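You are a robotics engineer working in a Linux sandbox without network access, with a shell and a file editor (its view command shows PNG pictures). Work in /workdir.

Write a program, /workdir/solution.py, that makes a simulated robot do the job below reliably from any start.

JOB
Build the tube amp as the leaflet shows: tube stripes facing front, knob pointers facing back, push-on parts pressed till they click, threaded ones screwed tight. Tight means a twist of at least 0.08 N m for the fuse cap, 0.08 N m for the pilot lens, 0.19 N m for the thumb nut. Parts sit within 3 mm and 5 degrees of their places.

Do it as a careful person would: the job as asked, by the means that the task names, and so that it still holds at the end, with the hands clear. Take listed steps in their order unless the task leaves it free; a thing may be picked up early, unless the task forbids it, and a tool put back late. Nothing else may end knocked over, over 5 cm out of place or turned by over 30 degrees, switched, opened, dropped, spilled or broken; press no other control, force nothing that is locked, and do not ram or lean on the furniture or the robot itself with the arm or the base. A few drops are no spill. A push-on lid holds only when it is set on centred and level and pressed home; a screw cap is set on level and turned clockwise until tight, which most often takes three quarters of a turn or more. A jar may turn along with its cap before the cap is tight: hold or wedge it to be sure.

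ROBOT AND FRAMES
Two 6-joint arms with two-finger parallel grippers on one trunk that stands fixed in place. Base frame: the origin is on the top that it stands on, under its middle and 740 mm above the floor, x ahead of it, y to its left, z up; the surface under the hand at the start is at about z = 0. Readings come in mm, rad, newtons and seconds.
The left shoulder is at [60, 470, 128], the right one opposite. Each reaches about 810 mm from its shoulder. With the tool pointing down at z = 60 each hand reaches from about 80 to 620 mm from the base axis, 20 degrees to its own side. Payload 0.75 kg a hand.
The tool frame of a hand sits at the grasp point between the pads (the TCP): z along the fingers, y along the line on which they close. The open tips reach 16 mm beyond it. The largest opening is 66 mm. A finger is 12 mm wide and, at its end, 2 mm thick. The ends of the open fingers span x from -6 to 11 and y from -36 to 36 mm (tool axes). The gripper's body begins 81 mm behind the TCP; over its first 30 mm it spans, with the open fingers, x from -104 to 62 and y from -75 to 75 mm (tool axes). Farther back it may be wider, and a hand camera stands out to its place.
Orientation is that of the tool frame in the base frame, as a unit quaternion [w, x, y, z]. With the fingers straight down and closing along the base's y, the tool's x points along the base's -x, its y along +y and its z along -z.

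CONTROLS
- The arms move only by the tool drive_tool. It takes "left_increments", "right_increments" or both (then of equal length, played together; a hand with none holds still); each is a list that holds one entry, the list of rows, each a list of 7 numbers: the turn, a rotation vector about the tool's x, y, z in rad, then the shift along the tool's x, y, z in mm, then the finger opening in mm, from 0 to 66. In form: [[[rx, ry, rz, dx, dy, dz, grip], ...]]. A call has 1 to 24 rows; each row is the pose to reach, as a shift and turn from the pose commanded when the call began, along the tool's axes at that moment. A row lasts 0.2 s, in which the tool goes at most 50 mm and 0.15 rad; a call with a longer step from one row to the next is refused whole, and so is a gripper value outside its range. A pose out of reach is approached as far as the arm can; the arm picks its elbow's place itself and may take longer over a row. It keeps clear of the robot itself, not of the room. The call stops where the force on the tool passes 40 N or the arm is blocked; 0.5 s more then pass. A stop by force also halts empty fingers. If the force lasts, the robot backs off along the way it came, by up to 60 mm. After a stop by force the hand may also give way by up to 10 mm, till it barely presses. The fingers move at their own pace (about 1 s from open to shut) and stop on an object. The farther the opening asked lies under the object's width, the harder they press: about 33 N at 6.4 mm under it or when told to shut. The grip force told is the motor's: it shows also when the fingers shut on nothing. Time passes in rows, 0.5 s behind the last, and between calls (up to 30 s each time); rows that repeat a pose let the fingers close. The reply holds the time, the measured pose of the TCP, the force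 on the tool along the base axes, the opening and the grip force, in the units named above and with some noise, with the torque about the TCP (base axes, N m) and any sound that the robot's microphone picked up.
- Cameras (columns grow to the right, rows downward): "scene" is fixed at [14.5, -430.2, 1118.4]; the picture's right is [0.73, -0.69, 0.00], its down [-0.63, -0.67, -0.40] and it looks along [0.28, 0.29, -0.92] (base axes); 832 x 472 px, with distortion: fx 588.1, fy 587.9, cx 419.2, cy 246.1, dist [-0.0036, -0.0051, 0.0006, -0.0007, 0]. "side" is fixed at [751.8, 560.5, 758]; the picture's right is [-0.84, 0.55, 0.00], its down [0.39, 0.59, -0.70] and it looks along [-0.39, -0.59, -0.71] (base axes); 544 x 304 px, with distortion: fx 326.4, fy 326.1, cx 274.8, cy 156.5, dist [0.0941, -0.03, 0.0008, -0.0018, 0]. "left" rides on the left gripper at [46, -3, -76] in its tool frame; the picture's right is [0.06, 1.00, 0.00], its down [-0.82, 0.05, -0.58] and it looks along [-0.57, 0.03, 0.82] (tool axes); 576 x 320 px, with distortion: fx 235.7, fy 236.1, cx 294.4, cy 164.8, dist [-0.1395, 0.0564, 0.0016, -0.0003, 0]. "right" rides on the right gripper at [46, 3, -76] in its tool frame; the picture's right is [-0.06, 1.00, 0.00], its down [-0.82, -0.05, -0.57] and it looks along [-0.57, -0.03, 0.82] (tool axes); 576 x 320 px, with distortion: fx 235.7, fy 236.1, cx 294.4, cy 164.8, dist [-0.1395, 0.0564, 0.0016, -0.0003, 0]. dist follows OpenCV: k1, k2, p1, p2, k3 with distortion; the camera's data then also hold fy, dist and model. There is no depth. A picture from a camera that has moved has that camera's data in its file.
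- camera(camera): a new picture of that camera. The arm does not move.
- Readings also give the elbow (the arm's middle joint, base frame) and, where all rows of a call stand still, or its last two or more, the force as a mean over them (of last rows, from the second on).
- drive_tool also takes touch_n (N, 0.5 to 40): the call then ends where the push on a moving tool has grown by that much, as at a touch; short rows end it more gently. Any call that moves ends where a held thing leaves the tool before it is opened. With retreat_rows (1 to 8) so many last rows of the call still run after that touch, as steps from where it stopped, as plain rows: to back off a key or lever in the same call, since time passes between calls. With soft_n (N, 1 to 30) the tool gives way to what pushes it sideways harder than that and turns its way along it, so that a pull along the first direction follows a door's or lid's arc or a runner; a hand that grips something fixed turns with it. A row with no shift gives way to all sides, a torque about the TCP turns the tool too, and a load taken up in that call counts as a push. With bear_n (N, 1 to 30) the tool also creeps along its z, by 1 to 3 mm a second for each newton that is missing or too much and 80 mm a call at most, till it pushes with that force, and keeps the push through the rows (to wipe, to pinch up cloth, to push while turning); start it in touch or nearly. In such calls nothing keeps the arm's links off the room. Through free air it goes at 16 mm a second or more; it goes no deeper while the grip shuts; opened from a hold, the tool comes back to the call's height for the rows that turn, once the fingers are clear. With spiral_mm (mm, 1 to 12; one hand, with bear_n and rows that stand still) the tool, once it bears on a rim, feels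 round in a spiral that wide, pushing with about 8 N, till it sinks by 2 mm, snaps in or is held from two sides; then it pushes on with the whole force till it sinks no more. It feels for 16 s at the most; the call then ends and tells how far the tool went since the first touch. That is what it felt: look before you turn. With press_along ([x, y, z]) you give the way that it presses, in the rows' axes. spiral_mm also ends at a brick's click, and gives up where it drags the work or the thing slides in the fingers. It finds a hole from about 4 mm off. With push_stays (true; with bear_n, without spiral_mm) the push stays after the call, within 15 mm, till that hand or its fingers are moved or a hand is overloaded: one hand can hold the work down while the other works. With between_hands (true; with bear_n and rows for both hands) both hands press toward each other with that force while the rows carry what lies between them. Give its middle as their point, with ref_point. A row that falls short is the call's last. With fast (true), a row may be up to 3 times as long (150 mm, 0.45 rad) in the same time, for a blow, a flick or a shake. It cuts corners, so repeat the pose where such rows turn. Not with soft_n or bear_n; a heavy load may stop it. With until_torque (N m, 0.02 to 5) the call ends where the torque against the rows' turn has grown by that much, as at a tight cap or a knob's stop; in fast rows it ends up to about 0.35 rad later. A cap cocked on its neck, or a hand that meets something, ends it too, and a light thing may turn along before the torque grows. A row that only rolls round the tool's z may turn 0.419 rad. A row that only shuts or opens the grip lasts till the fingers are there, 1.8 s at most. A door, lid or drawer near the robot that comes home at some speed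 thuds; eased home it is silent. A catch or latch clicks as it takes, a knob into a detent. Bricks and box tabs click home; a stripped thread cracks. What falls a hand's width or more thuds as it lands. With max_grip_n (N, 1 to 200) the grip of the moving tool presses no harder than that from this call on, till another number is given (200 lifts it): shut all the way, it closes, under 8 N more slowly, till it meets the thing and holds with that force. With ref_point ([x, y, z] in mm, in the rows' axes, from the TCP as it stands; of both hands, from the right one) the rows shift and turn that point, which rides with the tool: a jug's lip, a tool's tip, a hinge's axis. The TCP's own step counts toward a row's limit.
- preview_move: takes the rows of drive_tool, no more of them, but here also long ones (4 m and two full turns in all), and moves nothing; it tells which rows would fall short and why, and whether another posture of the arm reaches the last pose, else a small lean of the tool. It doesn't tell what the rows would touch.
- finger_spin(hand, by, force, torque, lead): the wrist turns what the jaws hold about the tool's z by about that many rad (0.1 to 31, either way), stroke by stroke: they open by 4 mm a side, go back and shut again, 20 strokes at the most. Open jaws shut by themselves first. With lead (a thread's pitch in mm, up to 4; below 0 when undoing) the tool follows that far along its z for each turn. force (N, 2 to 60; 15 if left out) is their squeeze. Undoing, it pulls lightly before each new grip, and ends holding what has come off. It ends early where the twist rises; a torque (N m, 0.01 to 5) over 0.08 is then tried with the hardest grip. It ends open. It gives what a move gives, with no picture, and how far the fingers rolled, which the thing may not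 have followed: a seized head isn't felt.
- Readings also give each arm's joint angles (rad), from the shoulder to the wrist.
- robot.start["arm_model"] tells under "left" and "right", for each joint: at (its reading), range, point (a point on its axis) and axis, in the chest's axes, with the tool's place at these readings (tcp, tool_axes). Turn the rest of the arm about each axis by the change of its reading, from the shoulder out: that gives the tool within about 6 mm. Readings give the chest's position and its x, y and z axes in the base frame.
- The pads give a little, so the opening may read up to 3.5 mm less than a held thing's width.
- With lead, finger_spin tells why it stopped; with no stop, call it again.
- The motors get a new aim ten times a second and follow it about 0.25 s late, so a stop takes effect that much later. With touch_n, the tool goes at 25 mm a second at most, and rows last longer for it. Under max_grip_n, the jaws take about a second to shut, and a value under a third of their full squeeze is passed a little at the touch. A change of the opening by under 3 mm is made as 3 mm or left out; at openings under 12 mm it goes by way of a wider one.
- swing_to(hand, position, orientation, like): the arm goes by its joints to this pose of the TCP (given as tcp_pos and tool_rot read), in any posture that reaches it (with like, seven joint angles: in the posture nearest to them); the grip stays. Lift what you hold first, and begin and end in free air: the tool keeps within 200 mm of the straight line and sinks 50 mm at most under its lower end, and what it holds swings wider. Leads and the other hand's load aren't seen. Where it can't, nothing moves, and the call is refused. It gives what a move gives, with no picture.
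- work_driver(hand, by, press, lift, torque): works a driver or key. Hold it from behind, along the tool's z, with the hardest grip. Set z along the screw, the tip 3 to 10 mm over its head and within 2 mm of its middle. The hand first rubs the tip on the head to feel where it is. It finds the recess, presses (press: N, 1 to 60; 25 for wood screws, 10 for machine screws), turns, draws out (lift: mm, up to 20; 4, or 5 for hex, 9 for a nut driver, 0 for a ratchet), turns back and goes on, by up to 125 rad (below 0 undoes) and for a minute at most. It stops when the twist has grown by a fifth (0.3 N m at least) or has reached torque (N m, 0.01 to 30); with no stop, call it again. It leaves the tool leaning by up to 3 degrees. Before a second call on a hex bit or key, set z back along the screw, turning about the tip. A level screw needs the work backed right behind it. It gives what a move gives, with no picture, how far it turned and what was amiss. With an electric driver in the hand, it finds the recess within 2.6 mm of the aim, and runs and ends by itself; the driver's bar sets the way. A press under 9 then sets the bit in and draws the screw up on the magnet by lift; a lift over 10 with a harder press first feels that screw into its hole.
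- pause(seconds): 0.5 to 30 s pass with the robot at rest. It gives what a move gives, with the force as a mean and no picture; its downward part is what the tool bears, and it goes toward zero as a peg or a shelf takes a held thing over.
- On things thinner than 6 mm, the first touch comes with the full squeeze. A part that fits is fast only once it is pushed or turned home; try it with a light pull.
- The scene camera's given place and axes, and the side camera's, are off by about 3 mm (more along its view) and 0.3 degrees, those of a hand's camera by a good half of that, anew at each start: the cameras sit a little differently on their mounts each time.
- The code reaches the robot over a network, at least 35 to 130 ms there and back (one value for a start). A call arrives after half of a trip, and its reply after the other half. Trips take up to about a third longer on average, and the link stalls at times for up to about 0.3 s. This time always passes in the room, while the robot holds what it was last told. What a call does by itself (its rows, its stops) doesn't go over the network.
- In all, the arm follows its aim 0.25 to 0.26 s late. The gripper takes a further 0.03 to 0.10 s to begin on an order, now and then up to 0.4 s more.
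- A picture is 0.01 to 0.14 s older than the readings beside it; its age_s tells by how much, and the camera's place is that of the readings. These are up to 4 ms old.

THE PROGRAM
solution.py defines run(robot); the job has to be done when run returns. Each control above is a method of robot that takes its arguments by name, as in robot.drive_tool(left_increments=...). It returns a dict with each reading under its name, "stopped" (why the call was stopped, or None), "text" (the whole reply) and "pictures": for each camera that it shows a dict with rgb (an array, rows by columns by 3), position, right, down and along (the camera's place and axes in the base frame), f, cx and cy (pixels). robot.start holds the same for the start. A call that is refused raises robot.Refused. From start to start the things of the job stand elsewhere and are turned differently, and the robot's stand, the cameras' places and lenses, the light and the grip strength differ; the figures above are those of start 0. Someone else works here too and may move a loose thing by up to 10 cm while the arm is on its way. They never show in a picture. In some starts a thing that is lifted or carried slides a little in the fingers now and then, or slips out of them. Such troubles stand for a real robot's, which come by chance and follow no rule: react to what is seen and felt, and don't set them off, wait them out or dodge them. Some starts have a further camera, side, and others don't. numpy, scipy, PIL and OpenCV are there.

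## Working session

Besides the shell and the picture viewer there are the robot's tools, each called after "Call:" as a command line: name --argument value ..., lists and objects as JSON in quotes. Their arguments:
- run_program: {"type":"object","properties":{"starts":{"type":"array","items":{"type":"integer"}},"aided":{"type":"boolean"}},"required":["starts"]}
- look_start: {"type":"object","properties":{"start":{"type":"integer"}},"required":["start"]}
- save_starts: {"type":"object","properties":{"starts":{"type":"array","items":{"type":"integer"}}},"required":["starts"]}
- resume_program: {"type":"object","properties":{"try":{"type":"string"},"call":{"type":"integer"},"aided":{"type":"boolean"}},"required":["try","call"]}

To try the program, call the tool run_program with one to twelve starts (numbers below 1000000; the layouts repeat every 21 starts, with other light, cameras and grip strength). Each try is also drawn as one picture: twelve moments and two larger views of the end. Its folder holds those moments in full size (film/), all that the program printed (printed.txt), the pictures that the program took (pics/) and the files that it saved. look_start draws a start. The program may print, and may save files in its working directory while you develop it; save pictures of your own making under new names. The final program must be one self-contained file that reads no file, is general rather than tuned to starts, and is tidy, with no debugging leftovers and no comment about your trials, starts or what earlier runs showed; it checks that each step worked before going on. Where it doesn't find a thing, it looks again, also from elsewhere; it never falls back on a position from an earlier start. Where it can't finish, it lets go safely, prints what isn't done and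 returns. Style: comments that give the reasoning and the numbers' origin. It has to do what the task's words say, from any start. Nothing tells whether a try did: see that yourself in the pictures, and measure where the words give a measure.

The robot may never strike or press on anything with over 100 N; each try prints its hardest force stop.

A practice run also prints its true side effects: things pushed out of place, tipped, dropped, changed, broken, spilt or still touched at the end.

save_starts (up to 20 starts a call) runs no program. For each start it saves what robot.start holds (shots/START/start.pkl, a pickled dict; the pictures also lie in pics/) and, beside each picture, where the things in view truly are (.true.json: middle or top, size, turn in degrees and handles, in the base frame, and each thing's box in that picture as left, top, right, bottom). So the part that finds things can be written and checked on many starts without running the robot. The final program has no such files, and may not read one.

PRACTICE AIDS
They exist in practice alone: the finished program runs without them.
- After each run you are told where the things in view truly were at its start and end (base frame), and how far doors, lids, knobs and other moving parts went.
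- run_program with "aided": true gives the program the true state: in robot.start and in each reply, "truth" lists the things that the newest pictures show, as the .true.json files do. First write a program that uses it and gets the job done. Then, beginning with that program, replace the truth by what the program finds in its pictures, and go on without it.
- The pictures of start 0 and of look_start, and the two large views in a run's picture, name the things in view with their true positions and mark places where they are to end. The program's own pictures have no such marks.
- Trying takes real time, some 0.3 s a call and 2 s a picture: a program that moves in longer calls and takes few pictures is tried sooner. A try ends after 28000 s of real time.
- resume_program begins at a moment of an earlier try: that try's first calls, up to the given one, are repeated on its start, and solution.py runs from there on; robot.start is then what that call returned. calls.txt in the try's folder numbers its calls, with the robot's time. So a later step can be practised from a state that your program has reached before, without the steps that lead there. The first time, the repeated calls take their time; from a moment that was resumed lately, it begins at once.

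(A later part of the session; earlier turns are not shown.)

Call:
run_program --starts '[228,229,231,232,233,234,235,236]' --aided true

```text
start 228: the program ran to its end; ended at 3128 s after 1413 calls; force stops 0; side effects: none; picture: runs/046_start228/film.png
truly, at the start (base frame, mm): amp chassis middle [320.0, -77.0, 90.0], turned -90.0 degrees; tube guard middle [350.0, -460.0, 24.0], turned -3.0 degrees; small tube middle [244.0, 307.0, 38.0], turned -90.0 degrees; tube shield middle [446.0, 325.0, 23.0], turned -175.0 degrees; small tube middle [244.0, 245.0, 38.0], turned -90.0 degrees; tube shield middle [438.0, 123.0, 15.0], turned -105.0 degrees; small tube middle [244.0, 183.0, 38.0], turned -90.0 degrees; tube shield middle [386.0, 179.0, 23.0], turned -93.0 degrees; power tube middle [308.0, 245.0, 56.0], turned -65.0 degrees; power tube middle [308.0, 183.0, 56.0], turned -125.0 degrees; rectifier tube middle [308.0, 307.0, 52.0], turned -75.0 degrees; filter capacitor middle [400.0, 335.0, 22.0], turned 33.0 degrees; filter capacitor middle [365.0, 279.0, 22.0], turned 120.0 degrees; amp knob middle [261.0, -328.0, 17.0], turned -143.0 degrees; amp knob middle [321.0, -331.0, 17.0], turned -63.0 degrees; amp knob middle [381.0, -334.0, 17.0], turned -23.0 degrees
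truly, at the end (base frame, mm): amp chassis middle [320.0, -77.0, 90.0], turned -90.0 degrees; tube guard middle [319.0, -77.0, 164.0], turned -90.0 degrees; small tube middle [260.0, 27.0, 86.0], turned -24.0 degrees; tube shield middle [260.0, -19.0, 87.0], turned -158.0 degrees; small tube middle [260.0, -19.0, 86.0], turned -70.0 degrees; tube shield middle [260.0, -65.0, 87.0], turned -68.0 degrees; small tube middle [260.0, -65.0, 86.0], turned 178.0 degrees; tube shield middle [260.0, 27.0, 87.0], turned 79.0 degrees; power tube middle [320.0, -77.0, 103.0], turned -90.0 degrees; power tube middle [320.0, -19.0, 103.0], turned -91.0 degrees; rectifier tube middle [320.0, -135.0, 99.0], turned -89.0 degrees; filter capacitor middle [394.0, -48.0, 94.0], turned 17.0 degrees; filter capacitor middle [394.0, -106.0, 94.0], turned 112.0 degrees; amp knob middle [248.0, -189.0, 68.0], turned -90.0 degrees; amp knob middle [248.0, -150.0, 68.0], turned -91.0 degrees; amp knob middle [248.0, -111.0, 68.0], turned -91.0 degrees
[324] Trouble: a knob is not where it seemed to be.
[657] Trouble: the shield has levered another part out.
[712] Trouble: the shield has levered another part out.
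['18@1411'] 20 cpu 335 wall 3743

start 229: the program ran to its end; ended at 3042 s after 1398 calls; force stops 0; side effects: none; picture: runs/046_start229/film.png
truly, at the start (base frame, mm): amp chassis middle [285.0, -42.0, 90.0], turned -7.0 degrees; tube guard middle [341.0, -447.0, 24.0], turned -1.0 degrees; small tube middle [244.0, 307.0, 38.0], turned -90.0 degrees; tube shield middle [378.0, 341.0, 23.0], turned 91.0 degrees; small tube middle [244.0, 245.0, 38.0], turned -90.0 degrees; tube shield middle [443.0, 329.0, 23.0], turned -128.0 degrees; small tube middle [244.0, 183.0, 38.0], turned -90.0 degrees; tube shield middle [398.0, 147.0, 23.0], turned 55.0 degrees; power tube middle [308.0, 245.0, 56.0], turned -65.0 degrees; power tube middle [308.0, 183.0, 56.0], turned -125.0 degrees; rectifier tube middle [308.0, 307.0, 52.0], turned -75.0 degrees; filter capacitor middle [391.0, 238.0, 22.0], turned -50.0 degrees; filter capacitor middle [158.0, 359.0, 14.0], turned -4.0 degrees; amp knob middle [248.0, -318.0, 17.0], turned -141.0 degrees; amp knob middle [308.0, -319.0, 17.0], turned -61.0 degrees; amp knob middle [368.0, -320.0, 17.0], turned -21.0 degrees
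truly, at the end (base frame, mm): amp chassis middle [285.0, -42.0, 90.0], turned -7.0 degrees; tube guard middle [286.0, -43.0, 164.0], turned 173.0 degrees; small tube middle [267.0, -100.0, 86.0], turned -98.0 degrees; tube shield middle [175.0, -90.0, 87.0], turned 158.0 degrees; small tube middle [221.0, -95.0, 86.0], turned 137.0 degrees; tube shield middle [221.0, -95.0, 87.0], turned 153.0 degrees; small tube middle [176.0, -91.0, 86.0], turned -148.0 degrees; tube shield middle [267.0, -100.0, 87.0], turned 140.0 degrees; power tube middle [228.0, -36.0, 103.0], turned -7.0 degrees; power tube middle [285.0, -42.0, 103.0], turned -7.0 degrees; rectifier tube middle [343.0, -49.0, 99.0], turned -7.0 degrees; filter capacitor middle [265.0, 35.0, 94.0], turned 59.0 degrees; filter capacitor middle [323.0, 28.0, 94.0], turned -100.0 degrees; amp knob middle [311.0, -118.0, 68.0], turned -6.0 degrees; amp knob middle [389.0, -126.0, 68.0], turned -4.0 degrees; amp knob middle [350.0, -122.0, 68.0], turned -5.0 degrees
[348] Trouble: a knob is not where it seemed to be.
[717] Trouble: the shield has levered another part out.
[1030] Trouble: the right arm was stopped: stopped in row 4 (right hand): the held thing left the tool; the commanded pose is now the measured one.
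['18@1396'] 20 cpu 307 wall 3809

start 231: the program ran to its end; ended at 2552 s after 1215 calls; force stops 0; side effects: none; picture: runs/046_start231/film.png
truly, at the start (base frame, mm): amp chassis middle [307.0, -47.0, 90.0], turned 5.0 degrees; tube guard middle [351.0, -458.0, 24.0], turned -1.0 degrees; small tube middle [244.0, 307.0, 38.0], turned -90.0 degrees; tube shield middle [435.0, 213.0, 23.0], turned -47.0 degrees; small tube middle [244.0, 245.0, 38.0], turned -90.0 degrees; tube shield middle [427.0, 325.0, 23.0], turned 166.0 degrees; small tube middle [244.0, 183.0, 38.0], turned -90.0 degrees; tube shield middle [372.0, 183.0, 39.0], turned -90.0 degrees; power tube middle [308.0, 245.0, 56.0], turned -65.0 degrees; power tube middle [308.0, 183.0, 56.0], turned -125.0 degrees; rectifier tube middle [308.0, 307.0, 52.0], turned -75.0 degrees; filter capacitor middle [398.0, 279.0, 22.0], turned 79.0 degrees; filter capacitor middle [432.0, 157.0, 22.0], turned 144.0 degrees; amp knob middle [257.0, -329.0, 17.0], turned -141.0 degrees; amp knob middle [317.0, -330.0, 17.0], turned -61.0 degrees; amp knob middle [377.0, -330.0, 17.0], turned -21.0 degrees
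truly, at the end (base frame, mm): amp chassis middle [307.0, -48.0, 90.0], turned 5.0 degrees; tube guard middle [306.0, -47.0, 164.0], turned 5.0 degrees; small tube middle [301.0, -108.0, 86.0], turned -76.0 degrees; tube shield middle [301.0, -108.0, 87.0], turned 101.0 degrees; small tube middle [255.0, -113.0, 86.0], turned 94.0 degrees; tube shield middle [255.0, -113.0, 87.0], turned 122.0 degrees; small tube middle [208.0, -117.0, 86.0], turned 11.0 degrees; tube shield middle [209.0, -117.0, 87.0], turned 30.0 degrees; power tube middle [307.0, -48.0, 103.0], turned 5.0 degrees; power tube middle [249.0, -53.0, 103.0], turned 5.0 degrees; rectifier tube middle [365.0, -42.0, 99.0], turned 4.0 degrees; filter capacitor middle [272.0, 24.0, 94.0], turned -2.0 degrees; filter capacitor middle [329.0, 29.0, 94.0], turned 85.0 degrees; amp knob middle [386.0, -113.0, 68.0], turned 6.0 degrees; amp knob middle [347.0, -116.0, 68.0], turned 7.0 degrees; amp knob middle [425.0, -109.0, 68.0], turned 6.0 degrees
['18@1213'] 20 cpu 251 wall 3192

start 232: the program ran to its end; ended at 2697 s after 1200 calls; force stops 0; side effects: none; picture: runs/046_start232/film.png
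truly, at the start (base frame, mm): amp chassis middle [283.0, -89.0, 90.0], turned -175.0 degrees; tube guard middle [340.0, -455.0, 24.0], turned 0.0 degrees; small tube middle [236.0, 312.0, 38.0], turned -94.0 degrees; tube shield middle [455.0, 329.0, 23.0], turned -160.0 degrees; small tube middle [232.0, 250.0, 38.0], turned -94.0 degrees; tube shield middle [466.0, 276.0, 22.0], turned 0.0 degrees; small tube middle [228.0, 188.0, 38.0], turned -94.0 degrees; tube shield middle [447.0, 196.0, 23.0], turned 55.0 degrees; power tube middle [296.0, 246.0, 56.0], turned -69.0 degrees; power tube middle [292.0, 184.0, 56.0], turned -129.0 degrees; rectifier tube middle [300.0, 308.0, 52.0], turned -79.0 degrees; filter capacitor middle [387.0, 148.0, 22.0], turned 15.0 degrees; filter capacitor middle [362.0, 360.0, 19.0], turned -110.0 degrees; amp knob middle [259.0, -314.0, 17.0], turned -156.0 degrees; amp knob middle [305.0, -327.0, 17.0], turned -60.0 degrees; amp knob middle [354.0, -328.0, 17.0], turned 33.0 degrees
truly, at the end (base frame, mm): amp chassis middle [283.0, -89.0, 90.0], turned -175.0 degrees; tube guard middle [283.0, -88.0, 164.0], turned 5.0 degrees; small tube middle [290.0, -28.0, 86.0], turned -107.0 degrees; tube shield middle [381.0, -20.0, 87.0], turned 114.0 degrees; small tube middle [335.0, -24.0, 86.0], turned -145.0 degrees; tube shield middle [335.0, -24.0, 87.0], turned 172.0 degrees; small tube middle [381.0, -20.0, 86.0], turned -75.0 degrees; tube shield middle [289.0, -28.0, 87.0], turned 137.0 degrees; power tube middle [341.0, -84.0, 103.0], turned -175.0 degrees; power tube middle [283.0, -89.0, 103.0], turned -175.0 degrees; rectifier tube middle [225.0, -94.0, 99.0], turned -175.0 degrees; filter capacitor middle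 [318.0, -160.0, 94.0], turned 130.0 degrees; filter capacitor middle [260.0, -165.0, 94.0], turned -90.0 degrees; amp knob middle [243.0, -20.0, 68.0], turned -175.0 degrees; amp knob middle [204.0, -23.0, 68.0], turned -174.0 degrees; amp knob middle [165.0, -27.0, 68.0], turned -175.0 degrees
[404] Trouble: a knob is not where it seemed to be.
['18@1198'] 20 cpu 281 wall 3310

start 233: the program ran to its end; ended at 3119 s after 1390 calls; force stops 2, the hardest at 46 N; side effects: none; picture: runs/046_start233/film.png
truly, at the start (base frame, mm): amp chassis middle [325.0, -75.0, 90.0], turned -90.0 degrees; tube guard middle [340.0, -455.0, 24.0], turned 0.0 degrees; small tube middle [244.0, 307.0, 38.0], turned -90.0 degrees; tube shield middle [418.0, 159.0, 23.0], turned -138.0 degrees; small tube middle [244.0, 245.0, 38.0], turned -90.0 degrees; tube shield middle [352.0, 297.0, 23.0], turned -177.0 degrees; small tube middle [244.0, 183.0, 38.0], turned -90.0 degrees; tube shield middle [352.0, 151.0, 23.0], turned -123.0 degrees; power tube middle [308.0, 245.0, 56.0], turned -65.0 degrees; power tube middle [242.0, 126.0, 15.0], turned 91.0 degrees; rectifier tube middle [308.0, 307.0, 52.0], turned -75.0 degrees; filter capacitor middle [428.0, 249.0, 22.0], turned -120.0 degrees; filter capacitor middle [429.0, 324.0, 22.0], turned -155.0 degrees; amp knob middle [247.0, -314.0, 17.0], turned -143.0 degrees; amp knob middle [305.0, -327.0, 17.0], turned -60.0 degrees; amp knob middle [365.0, -327.0, 17.0], turned -20.0 degrees
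truly, at the end (base frame, mm): amp chassis middle [325.0, -75.0, 90.0], turned -90.0 degrees; tube guard middle [325.0, -74.0, 164.0], turned -90.0 degrees; small tube middle [265.0, -63.0, 86.0], turned -169.0 degrees; tube shield middle [265.0, 29.0, 87.0], turned -147.0 degrees; small tube middle [265.0, -17.0, 86.0], turned -102.0 degrees; tube shield middle [265.0, -63.0, 87.0], turned 139.0 degrees; small tube middle [265.0, 29.0, 86.0], turned -133.0 degrees; tube shield middle [265.0, -17.0, 87.0], turned -64.0 degrees; power tube middle [325.0, -17.0, 103.0], turned -88.0 degrees; power tube middle [325.0, -75.0, 103.0], turned -90.0 degrees; rectifier tube middle [325.0, -133.0, 99.0], turned -89.0 degrees; filter capacitor middle [399.0, -46.0, 94.0], turned -68.0 degrees; filter capacitor middle [399.0, -104.0, 94.0], turned 99.0 degrees; amp knob middle [253.0, -109.0, 68.0], turned -89.0 degrees; amp knob middle [253.0, -187.0, 68.0], turned -89.0 degrees; amp knob middle [253.0, -148.0, 68.0], turned -88.0 degrees
['18@1388'] 20 cpu 339 wall 3684

start 234: the program ran to its end; ended at 2713 s after 1225 calls; force stops 0; side effects: none; picture: runs/046_start234/film.png
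truly, at the start (base frame, mm): amp chassis middle [268.0, -109.0, 90.0], turned 165.0 degrees; tube guard middle [340.0, -455.0, 24.0], turned 0.0 degrees; small tube middle [244.0, 307.0, 38.0], turned -90.0 degrees; tube shield middle [372.0, 307.0, 39.0], turned -90.0 degrees; small tube middle [244.0, 245.0, 38.0], turned -90.0 degrees; tube shield middle [415.0, 338.0, 23.0], turned -179.0 degrees; small tube middle [244.0, 183.0, 38.0], turned -90.0 degrees; tube shield middle [372.0, 183.0, 39.0], turned -90.0 degrees; power tube middle [308.0, 245.0, 56.0], turned -65.0 degrees; power tube middle [308.0, 183.0, 56.0], turned -125.0 degrees; rectifier tube middle [308.0, 307.0, 52.0], turned -75.0 degrees; filter capacitor middle [424.0, 237.0, 22.0], turned 85.0 degrees; filter capacitor middle [456.0, 186.0, 22.0], turned -78.0 degrees; amp knob middle [264.0, -338.0, 17.0], turned 3.0 degrees; amp knob middle [305.0, -327.0, 17.0], turned -60.0 degrees; amp knob middle [352.0, -339.0, 17.0], turned 170.0 degrees
truly, at the end (base frame, mm): amp chassis middle [268.0, -110.0, 90.0], turned 165.0 degrees; tube guard middle [267.0, -110.0, 164.0], turned 165.0 degrees; small tube middle [296.0, -55.0, 86.0], turned 175.0 degrees; tube shield middle [384.0, -79.0, 87.0], turned 125.0 degrees; small tube middle [340.0, -67.0, 86.0], turned -66.0 degrees; tube shield middle [340.0, -67.0, 87.0], turned -176.0 degrees; small tube middle [384.0, -79.0, 86.0], turned 144.0 degrees; tube shield middle [295.0, -55.0, 87.0], turned -49.0 degrees; power tube middle [324.0, -125.0, 103.0], turned 164.0 degrees; power tube middle [268.0, -110.0, 103.0], turned 164.0 degrees; rectifier tube middle [212.0, -95.0, 99.0], turned 166.0 degrees; filter capacitor middle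 [221.0, -174.0, 94.0], turned 58.0 degrees; filter capacitor middle [277.0, -189.0, 94.0], turned -140.0 degrees; amp knob middle [179.0, -11.0, 68.0], turned 164.0 degrees; amp knob middle [216.0, -21.0, 68.0], turned 167.0 degrees; amp knob middle [254.0, -31.0, 68.0], turned 165.0 degrees
[168] Trouble: the right hand has come down on something.
['18@1223'] 20 cpu 306 wall 3184

start 235: the program ran to its end; ended at 3242 s after 1420 calls; force stops 1, the hardest at 40 N; side effects: none; picture: runs/046_start235/film.png
truly, at the start (base frame, mm): amp chassis middle [304.0, -70.0, 90.0], turned -85.0 degrees; tube guard middle [343.0, -455.0, 24.0], turned 1.0 degrees; small tube middle [233.0, 313.0, 38.0], turned -92.0 degrees; tube shield middle [361.0, 307.0, 39.0], turned -92.0 degrees; small tube middle [231.0, 251.0, 38.0], turned -92.0 degrees; tube shield middle [376.0, 247.0, 23.0], turned 32.0 degrees; small tube middle [228.0, 189.0, 38.0], turned -92.0 degrees; tube shield middle [356.0, 183.0, 39.0], turned -92.0 degrees; power tube middle [295.0, 248.0, 56.0], turned -67.0 degrees; power tube middle [292.0, 186.0, 56.0], turned -127.0 degrees; rectifier tube middle [306.0, 463.0, 15.0], turned 103.0 degrees; filter capacitor middle [415.0, 327.0, 22.0], turned 141.0 degrees; filter capacitor middle [421.0, 212.0, 46.0], turned -92.0 degrees; amp knob middle [246.0, -329.0, 17.0], turned -139.0 degrees; amp knob middle [306.0, -327.0, 17.0], turned -59.0 degrees; amp knob middle [366.0, -326.0, 17.0], turned -19.0 degrees
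truly, at the end (base frame, mm): amp chassis middle [304.0, -70.0, 90.0], turned -85.0 degrees; tube guard middle [305.0, -70.0, 164.0], turned 95.0 degrees; small tube middle [239.0, -17.0, 86.0], turned 104.0 degrees; tube shield middle [243.0, -63.0, 87.0], turned 149.0 degrees; small tube middle [243.0, -63.0, 86.0], turned -179.0 degrees; tube shield middle [239.0, -18.0, 87.0], turned -95.0 degrees; small tube middle [234.0, 28.0, 86.0], turned -131.0 degrees; tube shield middle [234.0, 28.0, 87.0], turned 71.0 degrees; power tube middle [299.0, -12.0, 103.0], turned -84.0 degrees; power tube middle [304.0, -70.0, 103.0], turned -85.0 degrees; rectifier tube middle [309.0, -127.0, 99.0], turned -84.0 degrees; filter capacitor middle [380.0, -92.0, 94.0], turned 93.0 degrees; filter capacitor middle [375.0, -34.0, 94.0], turned 14.0 degrees; amp knob middle [239.0, -149.0, 68.0], turned -85.0 degrees; amp knob middle [243.0, -188.0, 68.0], turned -85.0 degrees; amp knob middle [236.0, -110.0, 68.0], turned -85.0 degrees
[493] Trouble: a power tube is not where it seemed to be.
[730] Trouble: the left hand has come down on something.
[972] Trouble: the power tube faces the wrong way.
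['18@1418'] 20 cpu 402 wall 3798

start 236: the program ran to its end; ended at 2720 s after 1285 calls; force stops 3, the hardest at 45 N; side effects: none; picture: runs/046_start236/film.png
truly, at the start (base frame, mm): amp chassis middle [300.0, -33.0, 90.0], turned -15.0 degrees; tube guard middle [330.0, -447.0, 24.0], turned -2.0 degrees; small tube middle [244.0, 307.0, 38.0], turned -90.0 degrees; tube shield middle [432.0, 234.0, 23.0], turned 95.0 degrees; small tube middle [244.0, 245.0, 38.0], turned -90.0 degrees; tube shield middle [372.0, 245.0, 39.0], turned -90.0 degrees; small tube middle [244.0, 183.0, 38.0], turned -90.0 degrees; tube shield middle [372.0, 183.0, 39.0], turned -90.0 degrees; power tube middle [308.0, 245.0, 56.0], turned -65.0 degrees; power tube middle [308.0, 183.0, 56.0], turned -125.0 degrees; rectifier tube middle [308.0, 307.0, 52.0], turned -75.0 degrees; filter capacitor middle [425.0, 415.0, 14.0], turned -85.0 degrees; filter capacitor middle [486.0, 190.0, 19.0], turned 55.0 degrees; amp knob middle [240.0, -316.0, 17.0], turned -142.0 degrees; amp knob middle [300.0, -318.0, 17.0], turned -62.0 degrees; amp knob middle [360.0, -320.0, 17.0], turned -22.0 degrees
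truly, at the end (base frame, mm): amp chassis middle [299.0, -33.0, 90.0], turned -15.0 degrees; tube guard middle [299.0, -33.0, 164.0], turned 165.0 degrees; small tube middle [272.0, -88.0, 86.0], turned 34.0 degrees; tube shield middle [228.0, -76.0, 87.0], turned -172.0 degrees; small tube middle [183.0, -65.0, 86.0], turned -58.0 degrees; tube shield middle [183.0, -65.0, 87.0], turned 31.0 degrees; small tube middle [228.0, -77.0, 86.0], turned -108.0 degrees; tube shield middle [272.0, -88.0, 87.0], turned -1.0 degrees; power tube middle [243.0, -19.0, 103.0], turned -17.0 degrees; power tube middle [299.0, -33.0, 103.0], turned -14.0 degrees; rectifier tube middle [355.0, -48.0, 99.0], turned -15.0 degrees; filter capacitor middle [290.0, 45.0, 94.0], turned 124.0 degrees; filter capacitor middle [346.0, 31.0, 94.0], turned 141.0 degrees; amp knob middle [351.0, -122.0, 68.0], turned -13.0 degrees; amp knob middle [314.0, -112.0, 68.0], turned -15.0 degrees; amp knob middle [389.0, -132.0, 68.0], turned -15.0 degrees
[287] Trouble: a knob is not where it seemed to be.
['18@1283'] 20 cpu 281 wall 3333
```

```bash
cd /workdir && ls runs | tail -9 && cat src/i_job.py
```

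```text
045_start228
046_start228
046_start229
046_start231
046_start232
046_start233
046_start234
046_start235
046_start236


# ------------------------------------------------------------------------------------------------
# The job
# ------------------------------------------------------------------------------------------------

TRIES = 12  # for each step


class Job(Fitter):
    def __init__(self, robot):
        super().__init__(robot)
        self.seats = self.cell.seats

    def loose_part(self, seat):
        """The part that stands loose in the seat, or else the one of its kind that is easiest to take."""
        loose = [part for part in self.cell.parts if part.kind is seat.kind and part.seat in (None, seat)]
        if not loose:
            raise Trouble(f"no {seat.kind.name} is to be seen")
        return min(loose, key=lambda part: (not seat.holds(part.frame), self.planner.ease(part, part.frame)))

    def confirm(self, part):
        if not self.cell.inspect(part):
            raise Trouble(f"a {part.kind.name} is not where it seemed to be")

    def plan_with_care(self, part, seat):
        """Plans a move, and anew as long as the hand would come near other parts that haven't been looked at closely."""
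        hand = hand_spheres(part.kind.opening)
        while True:
            move = self.planner.plan(part, seat)
            centres = apply(part.frame @ move.grasp, hand[:, :3])
            near = [other for other in self.cell.parts
                    if not other.checked and not other.seat and clearance(other.solids(), centres, hand[:, 3]) < 15]
            if not near:
                return move
            for other in near:
                self.confirm(other)

    def bring(self, seat):
        """Brings a part to the seat, by way of other places if need be, and holds it there. Gives the last move."""
        part = self.loose_part(seat)
        for _ in range(6):
            self.confirm(part)
            if self.planner.ease(part, part.frame) > 5.5:  # no grasp at all, or only such as have failed
                self.push_free(part)
                continue
            move = self.plan_with_care(part, seat)
            self.pick(part, move)
            self.set_in(part, move)
            if move.seat is seat:
                seat.part, part.seat = part, seat
                return move
            self.open_and_rise(move.arm, part)
            part.loosen(4, 3)
        raise Trouble(f"the {part.kind.name} does not come to its place")

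    def check_seated(self, seat, arm):
        """Looks at the part that the hand has just let go of. Gives how high it is above home, or None if it doesn't show."""
        part = seat.part
        self.cell.slid()
        view, offset = self.cell.look(arm), inv(seat.frame) @ part.frame
        part.frame = seat.frame @ shift(z=np.clip(offset[2, 3], 0, seat.play)) @ turn(Z, yaw_of(offset))
        part.doubt = np.zeros((6, 6))
        if not self.sight(part, view, (0.5, 0.5, 3), (0.4, 0.4, 1.5), part.frame):
            return None
        return place_of(part.frame - seat.frame)[2]

    def push_on(self, seat):
        move, ear = self.bring(seat), self.cell.ear
        arm, part = move.arm, seat.part
        # The guard only lies on its posts; all else clicks, some parts already while they are set in.
        if seat.play and not ear.clicks:
            self.press(arm, seat.frame @ move.spin @ inv(part.hold), place_of(part.hold))
        if ear.clicks < 0:
            part.seat = None
            raise Trouble(f"the {part.kind.name} has levered another part out")
        self.open_and_rise(arm, part)
        height = self.check_seated(seat, arm)
        if seat.play and not ear.clicks and height is not None:
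            height = self.check_seated(seat, self.press_on_top(part))
        if ear.clicks < 1 and (seat.play or height is None or height > 2.5):
            raise Trouble(f"the {part.kind.name} has not gone home")
        # Nothing sets a part straight in its socket, nor does it turn once it has clicked: it must come out again.
        if part.kind.marked and abs(self.cell.read_mark(part) or 0) > rad(3.2):  # of the 5 allowed; the reading may be off by 1.8
            raise Trouble(f"the {part.kind.name} faces the wrong way")

    def screw_in(self, seat):
        if not seat.filled:
            move = self.bring(seat)
            self.stroke(move.arm, seat.part, move.stroke, TIGHT_TWIST)  # till the thread has caught, the part would lean when let go
            self.open_and_rise(move.arm, seat.part)
        part = seat.part
        for _ in range(45):  # a nut takes 38 rad, and far from the arm a stroke is short
            offset = inv(seat.frame) @ part.frame
            part.frame = seat.frame @ shift(z=np.clip(offset[2, 3], 0, seat.play)) @ turn(Z, yaw_of(offset))
            move = self.planner.plan_stroke(part)
            self.grip(part, move)
            seated = self.stroke(move.arm, part, move.stroke, SEATED_TWIST)
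            # A stop takes the load off, so that a second, slow twist starts from nothing and proves the tightness.
            tight = seated and self.stroke(move.arm, part, 0.6, TIGHT_TWIST, 0.04)
            self.open_and_rise(move.arm, part)
            self.cell.slid()
            if tight:
                height = self.check_seated(seat, move.arm)
                if height is None or height < 2.5:
                    return
                # Tight while still high: the thread is crossed.
                self.grip(part, move)
                self.stroke(move.arm, part, -1.5, 1)
                self.open_and_rise(move.arm, part)
        raise Trouble(f"the {part.kind.name} does not get tight")

    def fill(self, seat):
        (self.screw_in if seat.threaded else self.push_on)(seat)
        seat.part.frame, seat.fast = seat.frame, True

    def empty_hands(self):
        """Sets down what a hand holds, unless it stands in its seat or is gone."""
        for arm in self.cell.arms:
            part = arm.part
            if part:
                arm.relax()
                part.move(arm.tool @ part.hold)
            if part and arm.width < part.kind.width - 8:
                arm.part = part.hold = None
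                self.cell.lose(part)
            elif part:
                if not part.seat:
                    self.lift_clear(arm)
                    self.set_in(part, self.planner.plan_aside(arm))
                self.open_and_rise(arm, part)

    def press_again(self, near):
        """A pop without a snap means that a push-on part near this seat is loose. Presses the nearest ones till one clicks."""
        ear, pushed = self.cell.ear, [seat for seat in self.seats[::-1] if seat.fast and seat.play and not seat.threaded]
        suspects = sorted(pushed, key=lambda seat: norm(place_of(seat.frame - near.frame)[:2]))[:3]
        for seat in 2 * suspects:
            if ear.clicks < 0:
                with suppress(Trouble):
                    self.press_on_top(seat.part)
        if suspects and ear.clicks < 0:
            suspects[0].fast = False
        ear.clicks = max(ear.clicks, 0)

    def recover(self, seat):
        """After a trouble: frees the hands and makes sure of where things are."""
        cell = self.cell
        self.planner.snags += [arm.tool for arm in cell.arms]
        self.empty_hands()
        cell.follow_stands()
        for part in cell.parts:
            part.checked = False
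        part = seat.part
        if seat.filled:
            part.seat = None
            if cell.inspect(part) and seat.threaded and seat.holds(part.frame) and axis_of(part.frame)[2] > np.cos(rad(8)):
                part.seat = seat  # its thread has caught
        # What stands loose in the seat may cover the part that has popped out. The next try takes it away.
        if not any(part.kind is seat.kind and not part.seat and seat.holds(part.frame) for part in cell.parts):
            self.press_again(seat)
        for kind in KINDS.values():
            if cell.missing(kind) and (kind is seat.kind or kind in cell.last_seen):
                cell.look_for(kind)

    def persist(self, step, remedy):
        """Tries a step, with the remedy before each further try. Says whether it worked."""
        for attempt in range(TRIES):
            try:
                if attempt:
                    remedy()
                step()
                return True
            except (Trouble, self.cell.robot.Refused) as trouble:
                print(f"Trouble: {trouble}.")
        return False

    def build(self):
        if not self.persist(self.cell.get_to_know, self.empty_hands):
            raise Trouble("the things are not found")
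        for seat in self.seats:
            self.cell.ear.clicks, self.planner.snags = 0, []
            # A part that is in its seat, though not proved fast, doesn't stand in the way of the next steps.
            if not self.persist(lambda: self.fill(seat), lambda: self.recover(seat)) and not seat.filled:
                raise Trouble(f"the {seat.kind.name} can't be fitted")
            self.empty_hands()
            self.press_again(seat)

    def withdraw(self):
        """Lets go and takes the arms away, as far as that can be done."""
        try:
            self.empty_hands()
        except (Trouble, self.cell.robot.Refused):
            for arm in self.cell.arms:
                if arm.part:
                    arm.glide(shift(z=-60) @ arm.tool, step=4, touch_n=8)
                    self.open_and_rise(arm, arm.part)
        for arm in self.cell.arms:
            self.cell.park(arm)


def run(robot):
    job = Job(robot)
    for stage in (job.build, job.withdraw):
        try:
            stage()
        except (Trouble, robot.Refused) as trouble:
            print(f"Stopped: {trouble}.")
    left = [seat.kind.name for seat in job.seats if not seat.fast]
    print("Not done: " + ", ".join(left) if left else "The amp is built.")
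```

```bash
cd /workdir && cat src/h_hands.py
```

```text
# ------------------------------------------------------------------------------------------------
# Handling the parts
# ------------------------------------------------------------------------------------------------

# Twists in N m. A running thread takes under 0.05. Once the part meets its seat the twist grows by 0.8 a radian,
# and the fingers slip from about 0.3 on, which makes the hand wander and shove the chassis.
# The tight twist is a little over the most that the job asks for, the thumb nuts' 0.19.
SEATED_TWIST, TIGHT_TWIST = 0.11, 0.21
LEAD = 0.17  # mm that a thread advances per radian


class Fitter:
    def __init__(self, robot):
        self.cell = Cell(robot)
        self.planner = Planner(self.cell)

    def move_to(self, arm, tool, **options):
        stopped = arm.glide(tool, **options)
        if stopped:
            raise Trouble(f"the {arm.side} arm was stopped: {stopped}")

    def sight(self, part, view, degrees, mm, frame=None):
        """Corrects the part's pose as this hand's camera sees it, within these bounds. One picture leaves much
        open, so wider bounds are taken only where they fit clearly better. Says whether the part shows."""
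        before, fits = (part.frame, part.doubt), []
        # The guard looks much the same one stripe further on.
        for slid, wider, handicap in [(0, 1, 0), (0, 5, 0.15)] + [(-GUARD_PITCH, 1, 0.05), (GUARD_PITCH, 1, 0.05)] * (not part.kind.round):
            part.frame, part.doubt = before[0] @ shift(slid), before[1]
            part.loosen(wider * np.array(degrees), wider * np.array(mm), frame)
            share = part.refine(view, self.cell.things([part]), VIEW_ERROR)
            if share and share >= 0.5:
                fits.append((share - handicap, part.frame, part.doubt))
        part.frame, part.doubt = max(fits, key=lambda found: found[0])[1:] if fits else before
        return bool(fits)

    def grip(self, part, move):
        """Goes over the part, looks at it once more, comes straight down and shuts the fingers on it."""
        cell, arm, kind = self.cell, move.arm, part.kind
        cell.park(cell.other(arm))
        arm.opening, tool = kind.opening, part.frame @ move.grasp
        cell.travel(arm, arm.joints_for(shift(z=rise_for(kind, part.frame, tool)) @ tool))
        if not self.sight(part, cell.look(arm), 1, (1.5, 1.5, 0.5)):
            raise Trouble(f"the {kind.name} does not show under the hand")
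        part.straighten()
        tool = part.frame @ move.grasp
        self.move_to(arm, shift(z=HOVER / 2 + rise_for(kind, part.frame, tool) - HOVER) @ tool)
        self.move_to(arm, tool, step=8, rest=1)
        arm.settle(tool, across=1.5, upright=1.5)
        before = arm.tool
        arm.set_fingers(0)
        if not -4.5 < arm.width - kind.width < 4:  # the pads give by up to 3.5 mm
            self.open_and_rise(arm, part)
            raise Trouble(f"the fingers missed the {kind.name}")
        # The fingers centre the part between them and turn it square to their faces.
        hold = inv((before + arm.tool) / 2) @ part.frame
        hold = aligned(pose(place_of(hold), rotation(rotation_vector(hold[:3, :3]))), axis_of(hold) * [1, 0, 1])
        middle = apply(hold, [place_of(move.grasp @ shift(PAD, 0, 8)) * [not kind.round, 0, 1]])[0]
        arm.part, part.hold = part, shift(y=-middle[1]) @ hold
        part.frame, part.doubt = arm.tool @ part.hold, np.zeros((6, 6))
        part.loosen((0.3, 1, 0.3), (0.5, 0.3, 0.5), arm.tool @ shift(PAD, 0, 8))
        part.loosen((0, 0, 0.4), 0, part.frame)

    def open_and_rise(self, arm, part):
        if arm.part:
            part.move(arm.tool @ part.hold)
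        if part.seat:  # it can't be below home: a hard press has made the fingers slide down it
            part.move(shift(z=max(place_of(part.seat.frame - part.frame)[2], 0)) @ part.frame)
        arm.set_fingers(max(part.kind.opening, arm.width + 8))
        arm.part = part.hold = None
        self.move_to(arm, shift(z=max(rise_for(part.kind, part.frame, arm.tool), 0)) @ arm.tool, step=10, rest=1)

    def check_hold(self, arm, stand):
        """Looks at the held part and at what is under it. The part may have slid or swung, but only along the pads."""
        part = arm.part
        if arm.width < part.kind.width - 8:
            raise Trouble(f"the {part.kind.name} has slipped out of the fingers")
        view = self.cell.look(arm)
        if isinstance(part.shape, Marked):  # a round part also rolls as it slides
            part.loosen((0, 0, 2.5), 0, part.frame)
        self.sight(part, view, (0.2, 0.7, 0.2), (0.4, 0.2, 0.4), arm.tool @ shift(PAD, 0, 8))
        part.hold = inv(arm.tool) @ part.frame
        if stand in self.cell.boards:
            self.cell.follow_board(stand, view, VIEW_ERROR)

    def pick(self, part, move):
        """Takes the part and lifts it out of what it stands in."""
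        self.grip(part, move)
        stood_in = [seat for seat in self.cell.sockets(part.kind) if seat.holds(part.frame)]
        part.seat, part.origin = None, stood_in[0] if stood_in else Seat(part.kind, None, part.frame)
        self.move_to(move.arm, shift(z=max(part.origin.depth, 6) + HOVER) @ move.arm.tool, step=6)

    def lift_clear(self, arm):
        """Lifts the held part straight out of whatever it may be in."""
        part, heights = arm.part, np.arange(0, 80, 4)
        centres = apply(shift(z=heights) @ part.frame, part.kind.spheres[:, :3])
        height = heights[np.minimum(clearance([TABLE] + self.cell.things([part]), centres, part.kind.spheres[:, 3]), HOVER / 2).argmax()]
        if height:
            self.move_to(arm, shift(z=height) @ arm.tool, step=6)

    def push_free(self, part):
        """Slides a part that lies too close to other things to be taken."""
        arm, tool, push = self.planner.plan_push(part)
        self.cell.park(self.cell.other(arm))
        arm.opening = 0.0
        self.cell.travel(arm, arm.joints_for(shift(z=60) @ tool))
        self.move_to(arm, tool, step=8, rest=1)
        arm.settle(tool, across=2, upright=2)
        self.move_to(arm, pose(push) @ tool, step=3, rest=1)
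        part.move(pose(push - PUSH_GAP * unit(push)) @ part.frame)
        self.move_to(arm, pose(push - 5 * unit(push)) @ tool, step=3)
        self.move_to(arm, shift(z=60) @ arm.tool, rest=1)
        arm.set_fingers(part.kind.opening)  # shut, they would hide the part from the camera

    def set_in(self, part, move):
        """Carries the part over its seat, aims by the camera and lowers it in."""
        cell, arm, seat = self.cell, move.arm, move.seat

        def tool(height):
            """The tool's pose for the part to be this high above home."""
            return shift(z=height) @ seat.frame @ move.spin @ inv(part.hold)

        def offset():
            return place_of(arm.tool @ part.hold - seat.frame)

        def creep(rim, level):
            """Comes down in short steps, each aimed anew, for a long one ends up to 3 mm aside if the rim holds the part
            back. Ends below the level, or where the part lags by more than a sticking joint would make it."""
            lag = 0
            for _ in range(12):
                before = offset()[2]
                step = np.clip((before - rim) / 2.5, 2, 6)
                self.move_to(arm, tool(before - step), step=2, rest=1)
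                lag = max(lag + offset()[2] - (before - step), 0) * (offset()[2] < rim + 2.5)
                if offset()[2] < level or lag > 2.5 or arm.bearing > SOLID:
                    return

        def sink(level, radius):
            """Feels round for the hole if the part is above the level, unless the hand has strayed so far that aiming
            anew is better. Says whether it got below."""
            if offset()[2] > level and norm(offset()[:2]) < radius + 0.8:
                arm.feel_for_hole(radius)
            return offset()[2] < level and norm(offset()[:2]) < 5  # farther off, it has only slipped down beside the hole

        def lower(radius):
            """Goes past each rim and on to the bottom. Says whether the part got there."""
            for rim in seat.rims:
                self.move_to(arm, tool(rim + 8), step=3, rest=1)
                self.check_hold(arm, seat.stand)
                inside = max(rim - 3.5, seat.play + 1.5)  # the chamfers let it sink by up to 2.6 mm beside the hole
                creep(rim, inside)
                if not sink(inside, radius):
                    return False
            if offset()[2] > seat.play + 1:
                self.move_to(arm, tool(seat.play), step=3, rest=1)
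            arm.follow([arm.joints_for(tool(min(offset()[2], seat.play) - 1))], rest=2, force=6, point=place_of(part.hold), pace=5)
            return sink(min(inside, seat.play + 3), radius + 1)

        def levered():
            return cell.ear.clicks < 0 and seat in cell.seats

        cell.travel(arm, arm.joints_for(tool(seat.depth + HOVER)))
        self.check_hold(arm, seat.stand)
        if not seat.depth:
            # If the part has swung in the fingers the hand may come down first. The part then falls the last few mm.
            if not arm.glide(tool(4), step=6) and arm.bearing < SOLID:
                arm.glide(tool(-1.5), step=2, rest=1)
            return
        for radius in (1.5, 2, 3, 3):  # the least first: a shield has 2 mm of room round its tube, and then levers it out
            if levered():
                raise Trouble(f"the {part.kind.name} has levered another part out")
            if lower(radius) and not levered():
                return
            arm.relax()
            self.move_to(arm, shift(z=seat.depth + HOVER - offset()[2]) @ arm.tool, step=4, rest=1)
            # The rim may have pushed it up between the fingers, or swung it.
            part.move(arm.tool @ part.hold)
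            part.loosen((0, 0, 1), (0, 0, 2), part.frame)
            part.loosen((0.3, 3, 0.3), (1, 0.3, 1), arm.tool @ shift(PAD, 0, 8))
            self.check_hold(arm, seat.stand)
        raise Trouble(f"the {part.kind.name} does not go into its place")

    def press(self, arm, tool, point):
        """Pushes straight down, harder and harder, till something is heard to snap or to pop."""
        ear, joints = self.cell.ear, arm.joints_for(tool)
        clicks = ear.clicks
        for force in (16, 23, 30, 38, 48):
            arm.follow([joints], rest=3, force=force, point=point, pace=5 if force < 32 else 40)
            if ear.clicks != clicks or place_of(arm.tool - tool)[2] < -5:
                break
        arm.relax()

    def press_on_top(self, part):
        """Presses with the finger tips, which bear more than a grip on a smooth part does. Gives the arm."""
        opening = part.kind.width - 12  # the tips then straddle a dome and the hole in a shield
        arm, tool, point = self.planner.plan_press(part, opening)
        self.cell.park(self.cell.other(arm))
        arm.opening = opening
        self.cell.travel(arm, arm.joints_for(shift(z=2 * HOVER) @ tool))
        self.move_to(arm, shift(z=6) @ tool, step=6, rest=1)
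        arm.settle(shift(z=6) @ tool, point)
        self.move_to(arm, tool, step=2)
        self.press(arm, tool, point)
        self.move_to(arm, shift(z=HOVER) @ arm.tool, step=6)
        arm.set_fingers(part.kind.opening)
        return arm

    def stroke(self, arm, part, angle, twist, step=0.12):
        """Turns the held part clockwise about its seat's axis, as far as the arm can. Says whether the twist stopped it."""
        axis = pose(place_of(part.seat.frame))
        angles = np.linspace(0, angle, int(abs(angle) / step) + 2)[1:]
        path = arm.joints_for(axis @ shift(z=-LEAD * angles) @ turn(Z, -angles) @ inv(axis) @ arm.tool)
        smooth = np.abs(np.diff(np.vstack([arm.joints, path]), axis=0)).max(1) < 0.5  # no joint jumps from one end of its range to the other
        path = path[np.cumprod(smooth & (joint_slack(path) > -0.06)) > 0]
        stopped = len(path) and arm.follow(path, rest=2, force=4, point=place_of(part.hold), until_torque=twist)
        if stopped and "torque" not in stopped:
            raise Trouble(f"the {arm.side} arm was stopped: {stopped}")
        if not stopped:
            arm.relax()
        return bool(stopped)
```

```bash
cd /workdir && cat tr.sh sm.sh; ./tr.sh 046_start228 625 660 230
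```

```text
#!/bin/bash
# tr.sh run from to  : trace lines between calls
awk -v a=$2 -v b=$3 '{n=substr($1,2)+0; if(n>=a&&n<=b)print}' runs/$1/trace.txt | sed 's/ \+/ /g; s/\[ /[/g; s/stopped in row/STOP/; s/(right hand)//; s/(left hand)//; s/(the readings are from after the stop)//' | cut -c1-${4:-190}
#!/bin/bash
# sm.sh run pattern [width]
grep -E "$2" runs/$1/trace.txt | sed 's/ \+/ /g; s/\[ /[/g; s/stopped in row/STOP/; s/(right hand)//; s/(left hand)//; s/(the readings are from after the stop)//; s/{.bear_n[^}]*}//; s/the \(left\|right\) tool went since the first touch/went/; s/{.until_torque.: /{/; s/{.max_grip_n.: /{g/' | cut -c1-${3:-170}
[625] r creep>move_to 3 t1432 p[-100.9 -59.9 165.1] w28.8 F[0.3 1.1 2.4] Tz0.05/0.05 
[626] r creep>move_to 3 t1434 p[-100.8 -59. 161.6] w28.8 F[-4.3 -6.5 0.9] Tz0.00/0.11 
[627] r lower>move_to 12 t1436 p[-102.1 -58.3 131.3] w28.8 F[0.9 0.6 3.7] Tz-0.04/0.20 
[628] look r 
[628] SIGHT True 0.96 moved [0. -0. 0. 0. -0.3 0.2] TRUE-est [-1.1 1.8 -0.5] tilt 0/0
[629] r creep>move_to 4 t1438 p[-101.8 -57.7 127.1] w28.8 F[0.7 1. 3.3] Tz-0.03/0.13 
[630] r creep>move_to 3 t1439 p[-101.3 -58.9 124. ] w28.8 F[-0.9 -0.9 2.1] Tz0.09/-0.04 
[631] r creep>move_to 3 t1441 p[-102.3 -58.5 122.4] w28.8 F[0.6 1.3 6.7] Tz0.01/0.15 
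[632] r creep>move_to 3 t1442 p[-102.6 -58.4 122.3] w28.8 F[3.6 3.1 10.3] Tz-0.01/0.20 
[633] r creep>move_to 3 t1443 p[-102.5 -58.9 122.3] w28.8 F[0.5 1.1 6.4] Tz0.08/-0.07 
[634] r sink>feel_for_hole 2 {'bear_n': 8, 'spiral_mm': 2, 'press_along': [0.72, 0.01, 0.69]} t1445 p[-102.3 -58.9 122.2] w28.6 F[0.7 1.3 1.1] Tz0.03/-0.01 the right tool went since the first touch: [0.0, -0.1, -0.1] | STOP 2 : it
[635] r set_in>relax 1 t1446 p[-102.4 -58.8 122.3] w28.6 F[-1.6 -2.7 -4.1] Tz0.06/-0.07 
[636] r set_in>move_to 16 t1450 p[-102.6 -58. 184.3] w28.6 F[-0.2 0.6 -6.1] Tz0.01/-0.14 
[637] look r 
[637] SIGHT True 0.73 moved [-8.2 -1.1 -0.4 0.6 -5. 1.9] TRUE-est [-0.6 1.7 -0.6] tilt 2/1
[638] r lower>move_to 5 t1452 p[-102.1 -57.1 181.4] w28.6 F[1.7 4.5 1.5] Tz-0.05/-0.05 
[639] look r 
[639] SIGHT True 0.70 moved [-5.9 -1.6 -0.1 0.5 -1.7 1.8] TRUE-est [-0.7 1.6 -0.1] tilt 1/1
[640] r creep>move_to 5 t1454 p[-101. -59.5 176.5] w28.6 F[0.9 0.3 2.8] Tz0.01/0.04 
[641] r creep>move_to 3 t1455 p[-101.2 -59.9 172.5] w28.6 F[0.4 1.2 3.6] Tz-0.06/0.20 
[642] r creep>move_to 3 t1456 p[-102.2 -57.8 169.4] w28.6 F[-6.8 -7.8 -1.6] Tz0.05/-0.16 
[643] r creep>move_to 3 t1457 p[-101.4 -59.5 166.7] w28.6 F[4.8 4.4 1.7] Tz-0.00/0.15 
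[644] r creep>move_to 3 t1459 p[-100.7 -58.8 163.9] w28.6 F[1.3 0.7 3.8] Tz0.02/0.15 
[645] r creep>move_to 3 t1460 p[-100.7 -58.3 162.5] w28.6 F[-3.3 -4.9 0.7] Tz-0.02/0.14 
[646] r lower>move_to 13 t1463 p[-102. -59.7 129.7] w28.6 F[1. -1.1 4. ] Tz-0.02/0.18 
[647] look r 
[647] SIGHT True 0.76 moved [-7.5 -1. -0.4 0.5 -4.4 -0.2] TRUE-est [-0.8 1.2 -0.6] tilt 1/0
[648] r creep>move_to 4 t1465 p[-101.9 -58.9 127.7] w28.6 F[0.8 0.9 3.1] Tz0.05/0.15 
[649] r creep>move_to 3 t1466 p[-101.4 -58.4 123.9] w28.6 F[1.3 1.6 4.4] Tz0.01/0.14 
[650] r creep>move_to 3 t1467 p[-100.9 -59. 122.1] w28.6 F[-1.1 -1.5 5.5] Tz-0.02/-0.03 
[651] r creep>move_to 3 t1468 p[-101.4 -58.7 122.1] w28.6 F[0.1 -2.7 6.5] Tz-0.03/0.18 
[652] r creep>move_to 2 t1469 p[-102.2 -58.5 122. ] w28.6 F[-5.5 -8.5 3.7] Tz0.06/-0.08 
[653] r sink>feel_for_hole 2 {'bear_n': 8, 'spiral_mm': 3, 'press_along': [0.75, 0.01, 0.66]} t1475 p[-95.7 -57.8 114.3] w28.4 F[0.5 -0.7 2.8] Tz0.03/0.02 the right tool went since the first touch: [0.6, -6.6, -7.6] | heard: pop |
[654] r set_in>lower 6 t1476 p[-99.7 -58.2 114.3] w28.4 F[-7.2 -14.4 5.8] Tz0.13/-0.15 
[655] r set_in>relax 2 t1477 p[-99.7 -58.3 114.5] w28.4 F[-1.5 -2.1 -1.7] Tz0.06/-0.15 
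[656] r set_in>move_to 18 t1482 p[-99.1 -57.3 183.7] w28.4 F[0.8 0.4 -5.2] Tz0.04/-0.21 
[657] look r 
[657] SIGHT True 0.76 moved [-6. -1. -1.2 0.3 -2.6 1.8] TRUE-est [-0.3 2. -2.1] tilt 1/4
[657] SET_IN TROUBLE the shield has levered another part out
[657] FILL TROUBLE the shield has levered another part out
[657] PRINT Trouble: the shield has levered another part out.
[658] r empty_hands>relax 1 t1483 p[-100.1 -56.8 186. ] w28.4 F[-2.7 -3.5 -3.5] Tz0.01/-0.12 
[659] r set_in>travel 20 t1488 p[-198.6 -156. 158. ] w28.4 F[-2.7 -11.1 -0.2] Tz0.04/0.14 
[660] r set_in>travel 14 t1492 p[-232.4 -232. 37.2] w28.4 F[1.2 1.7 2.5] Tz-0.06/0.18 
```

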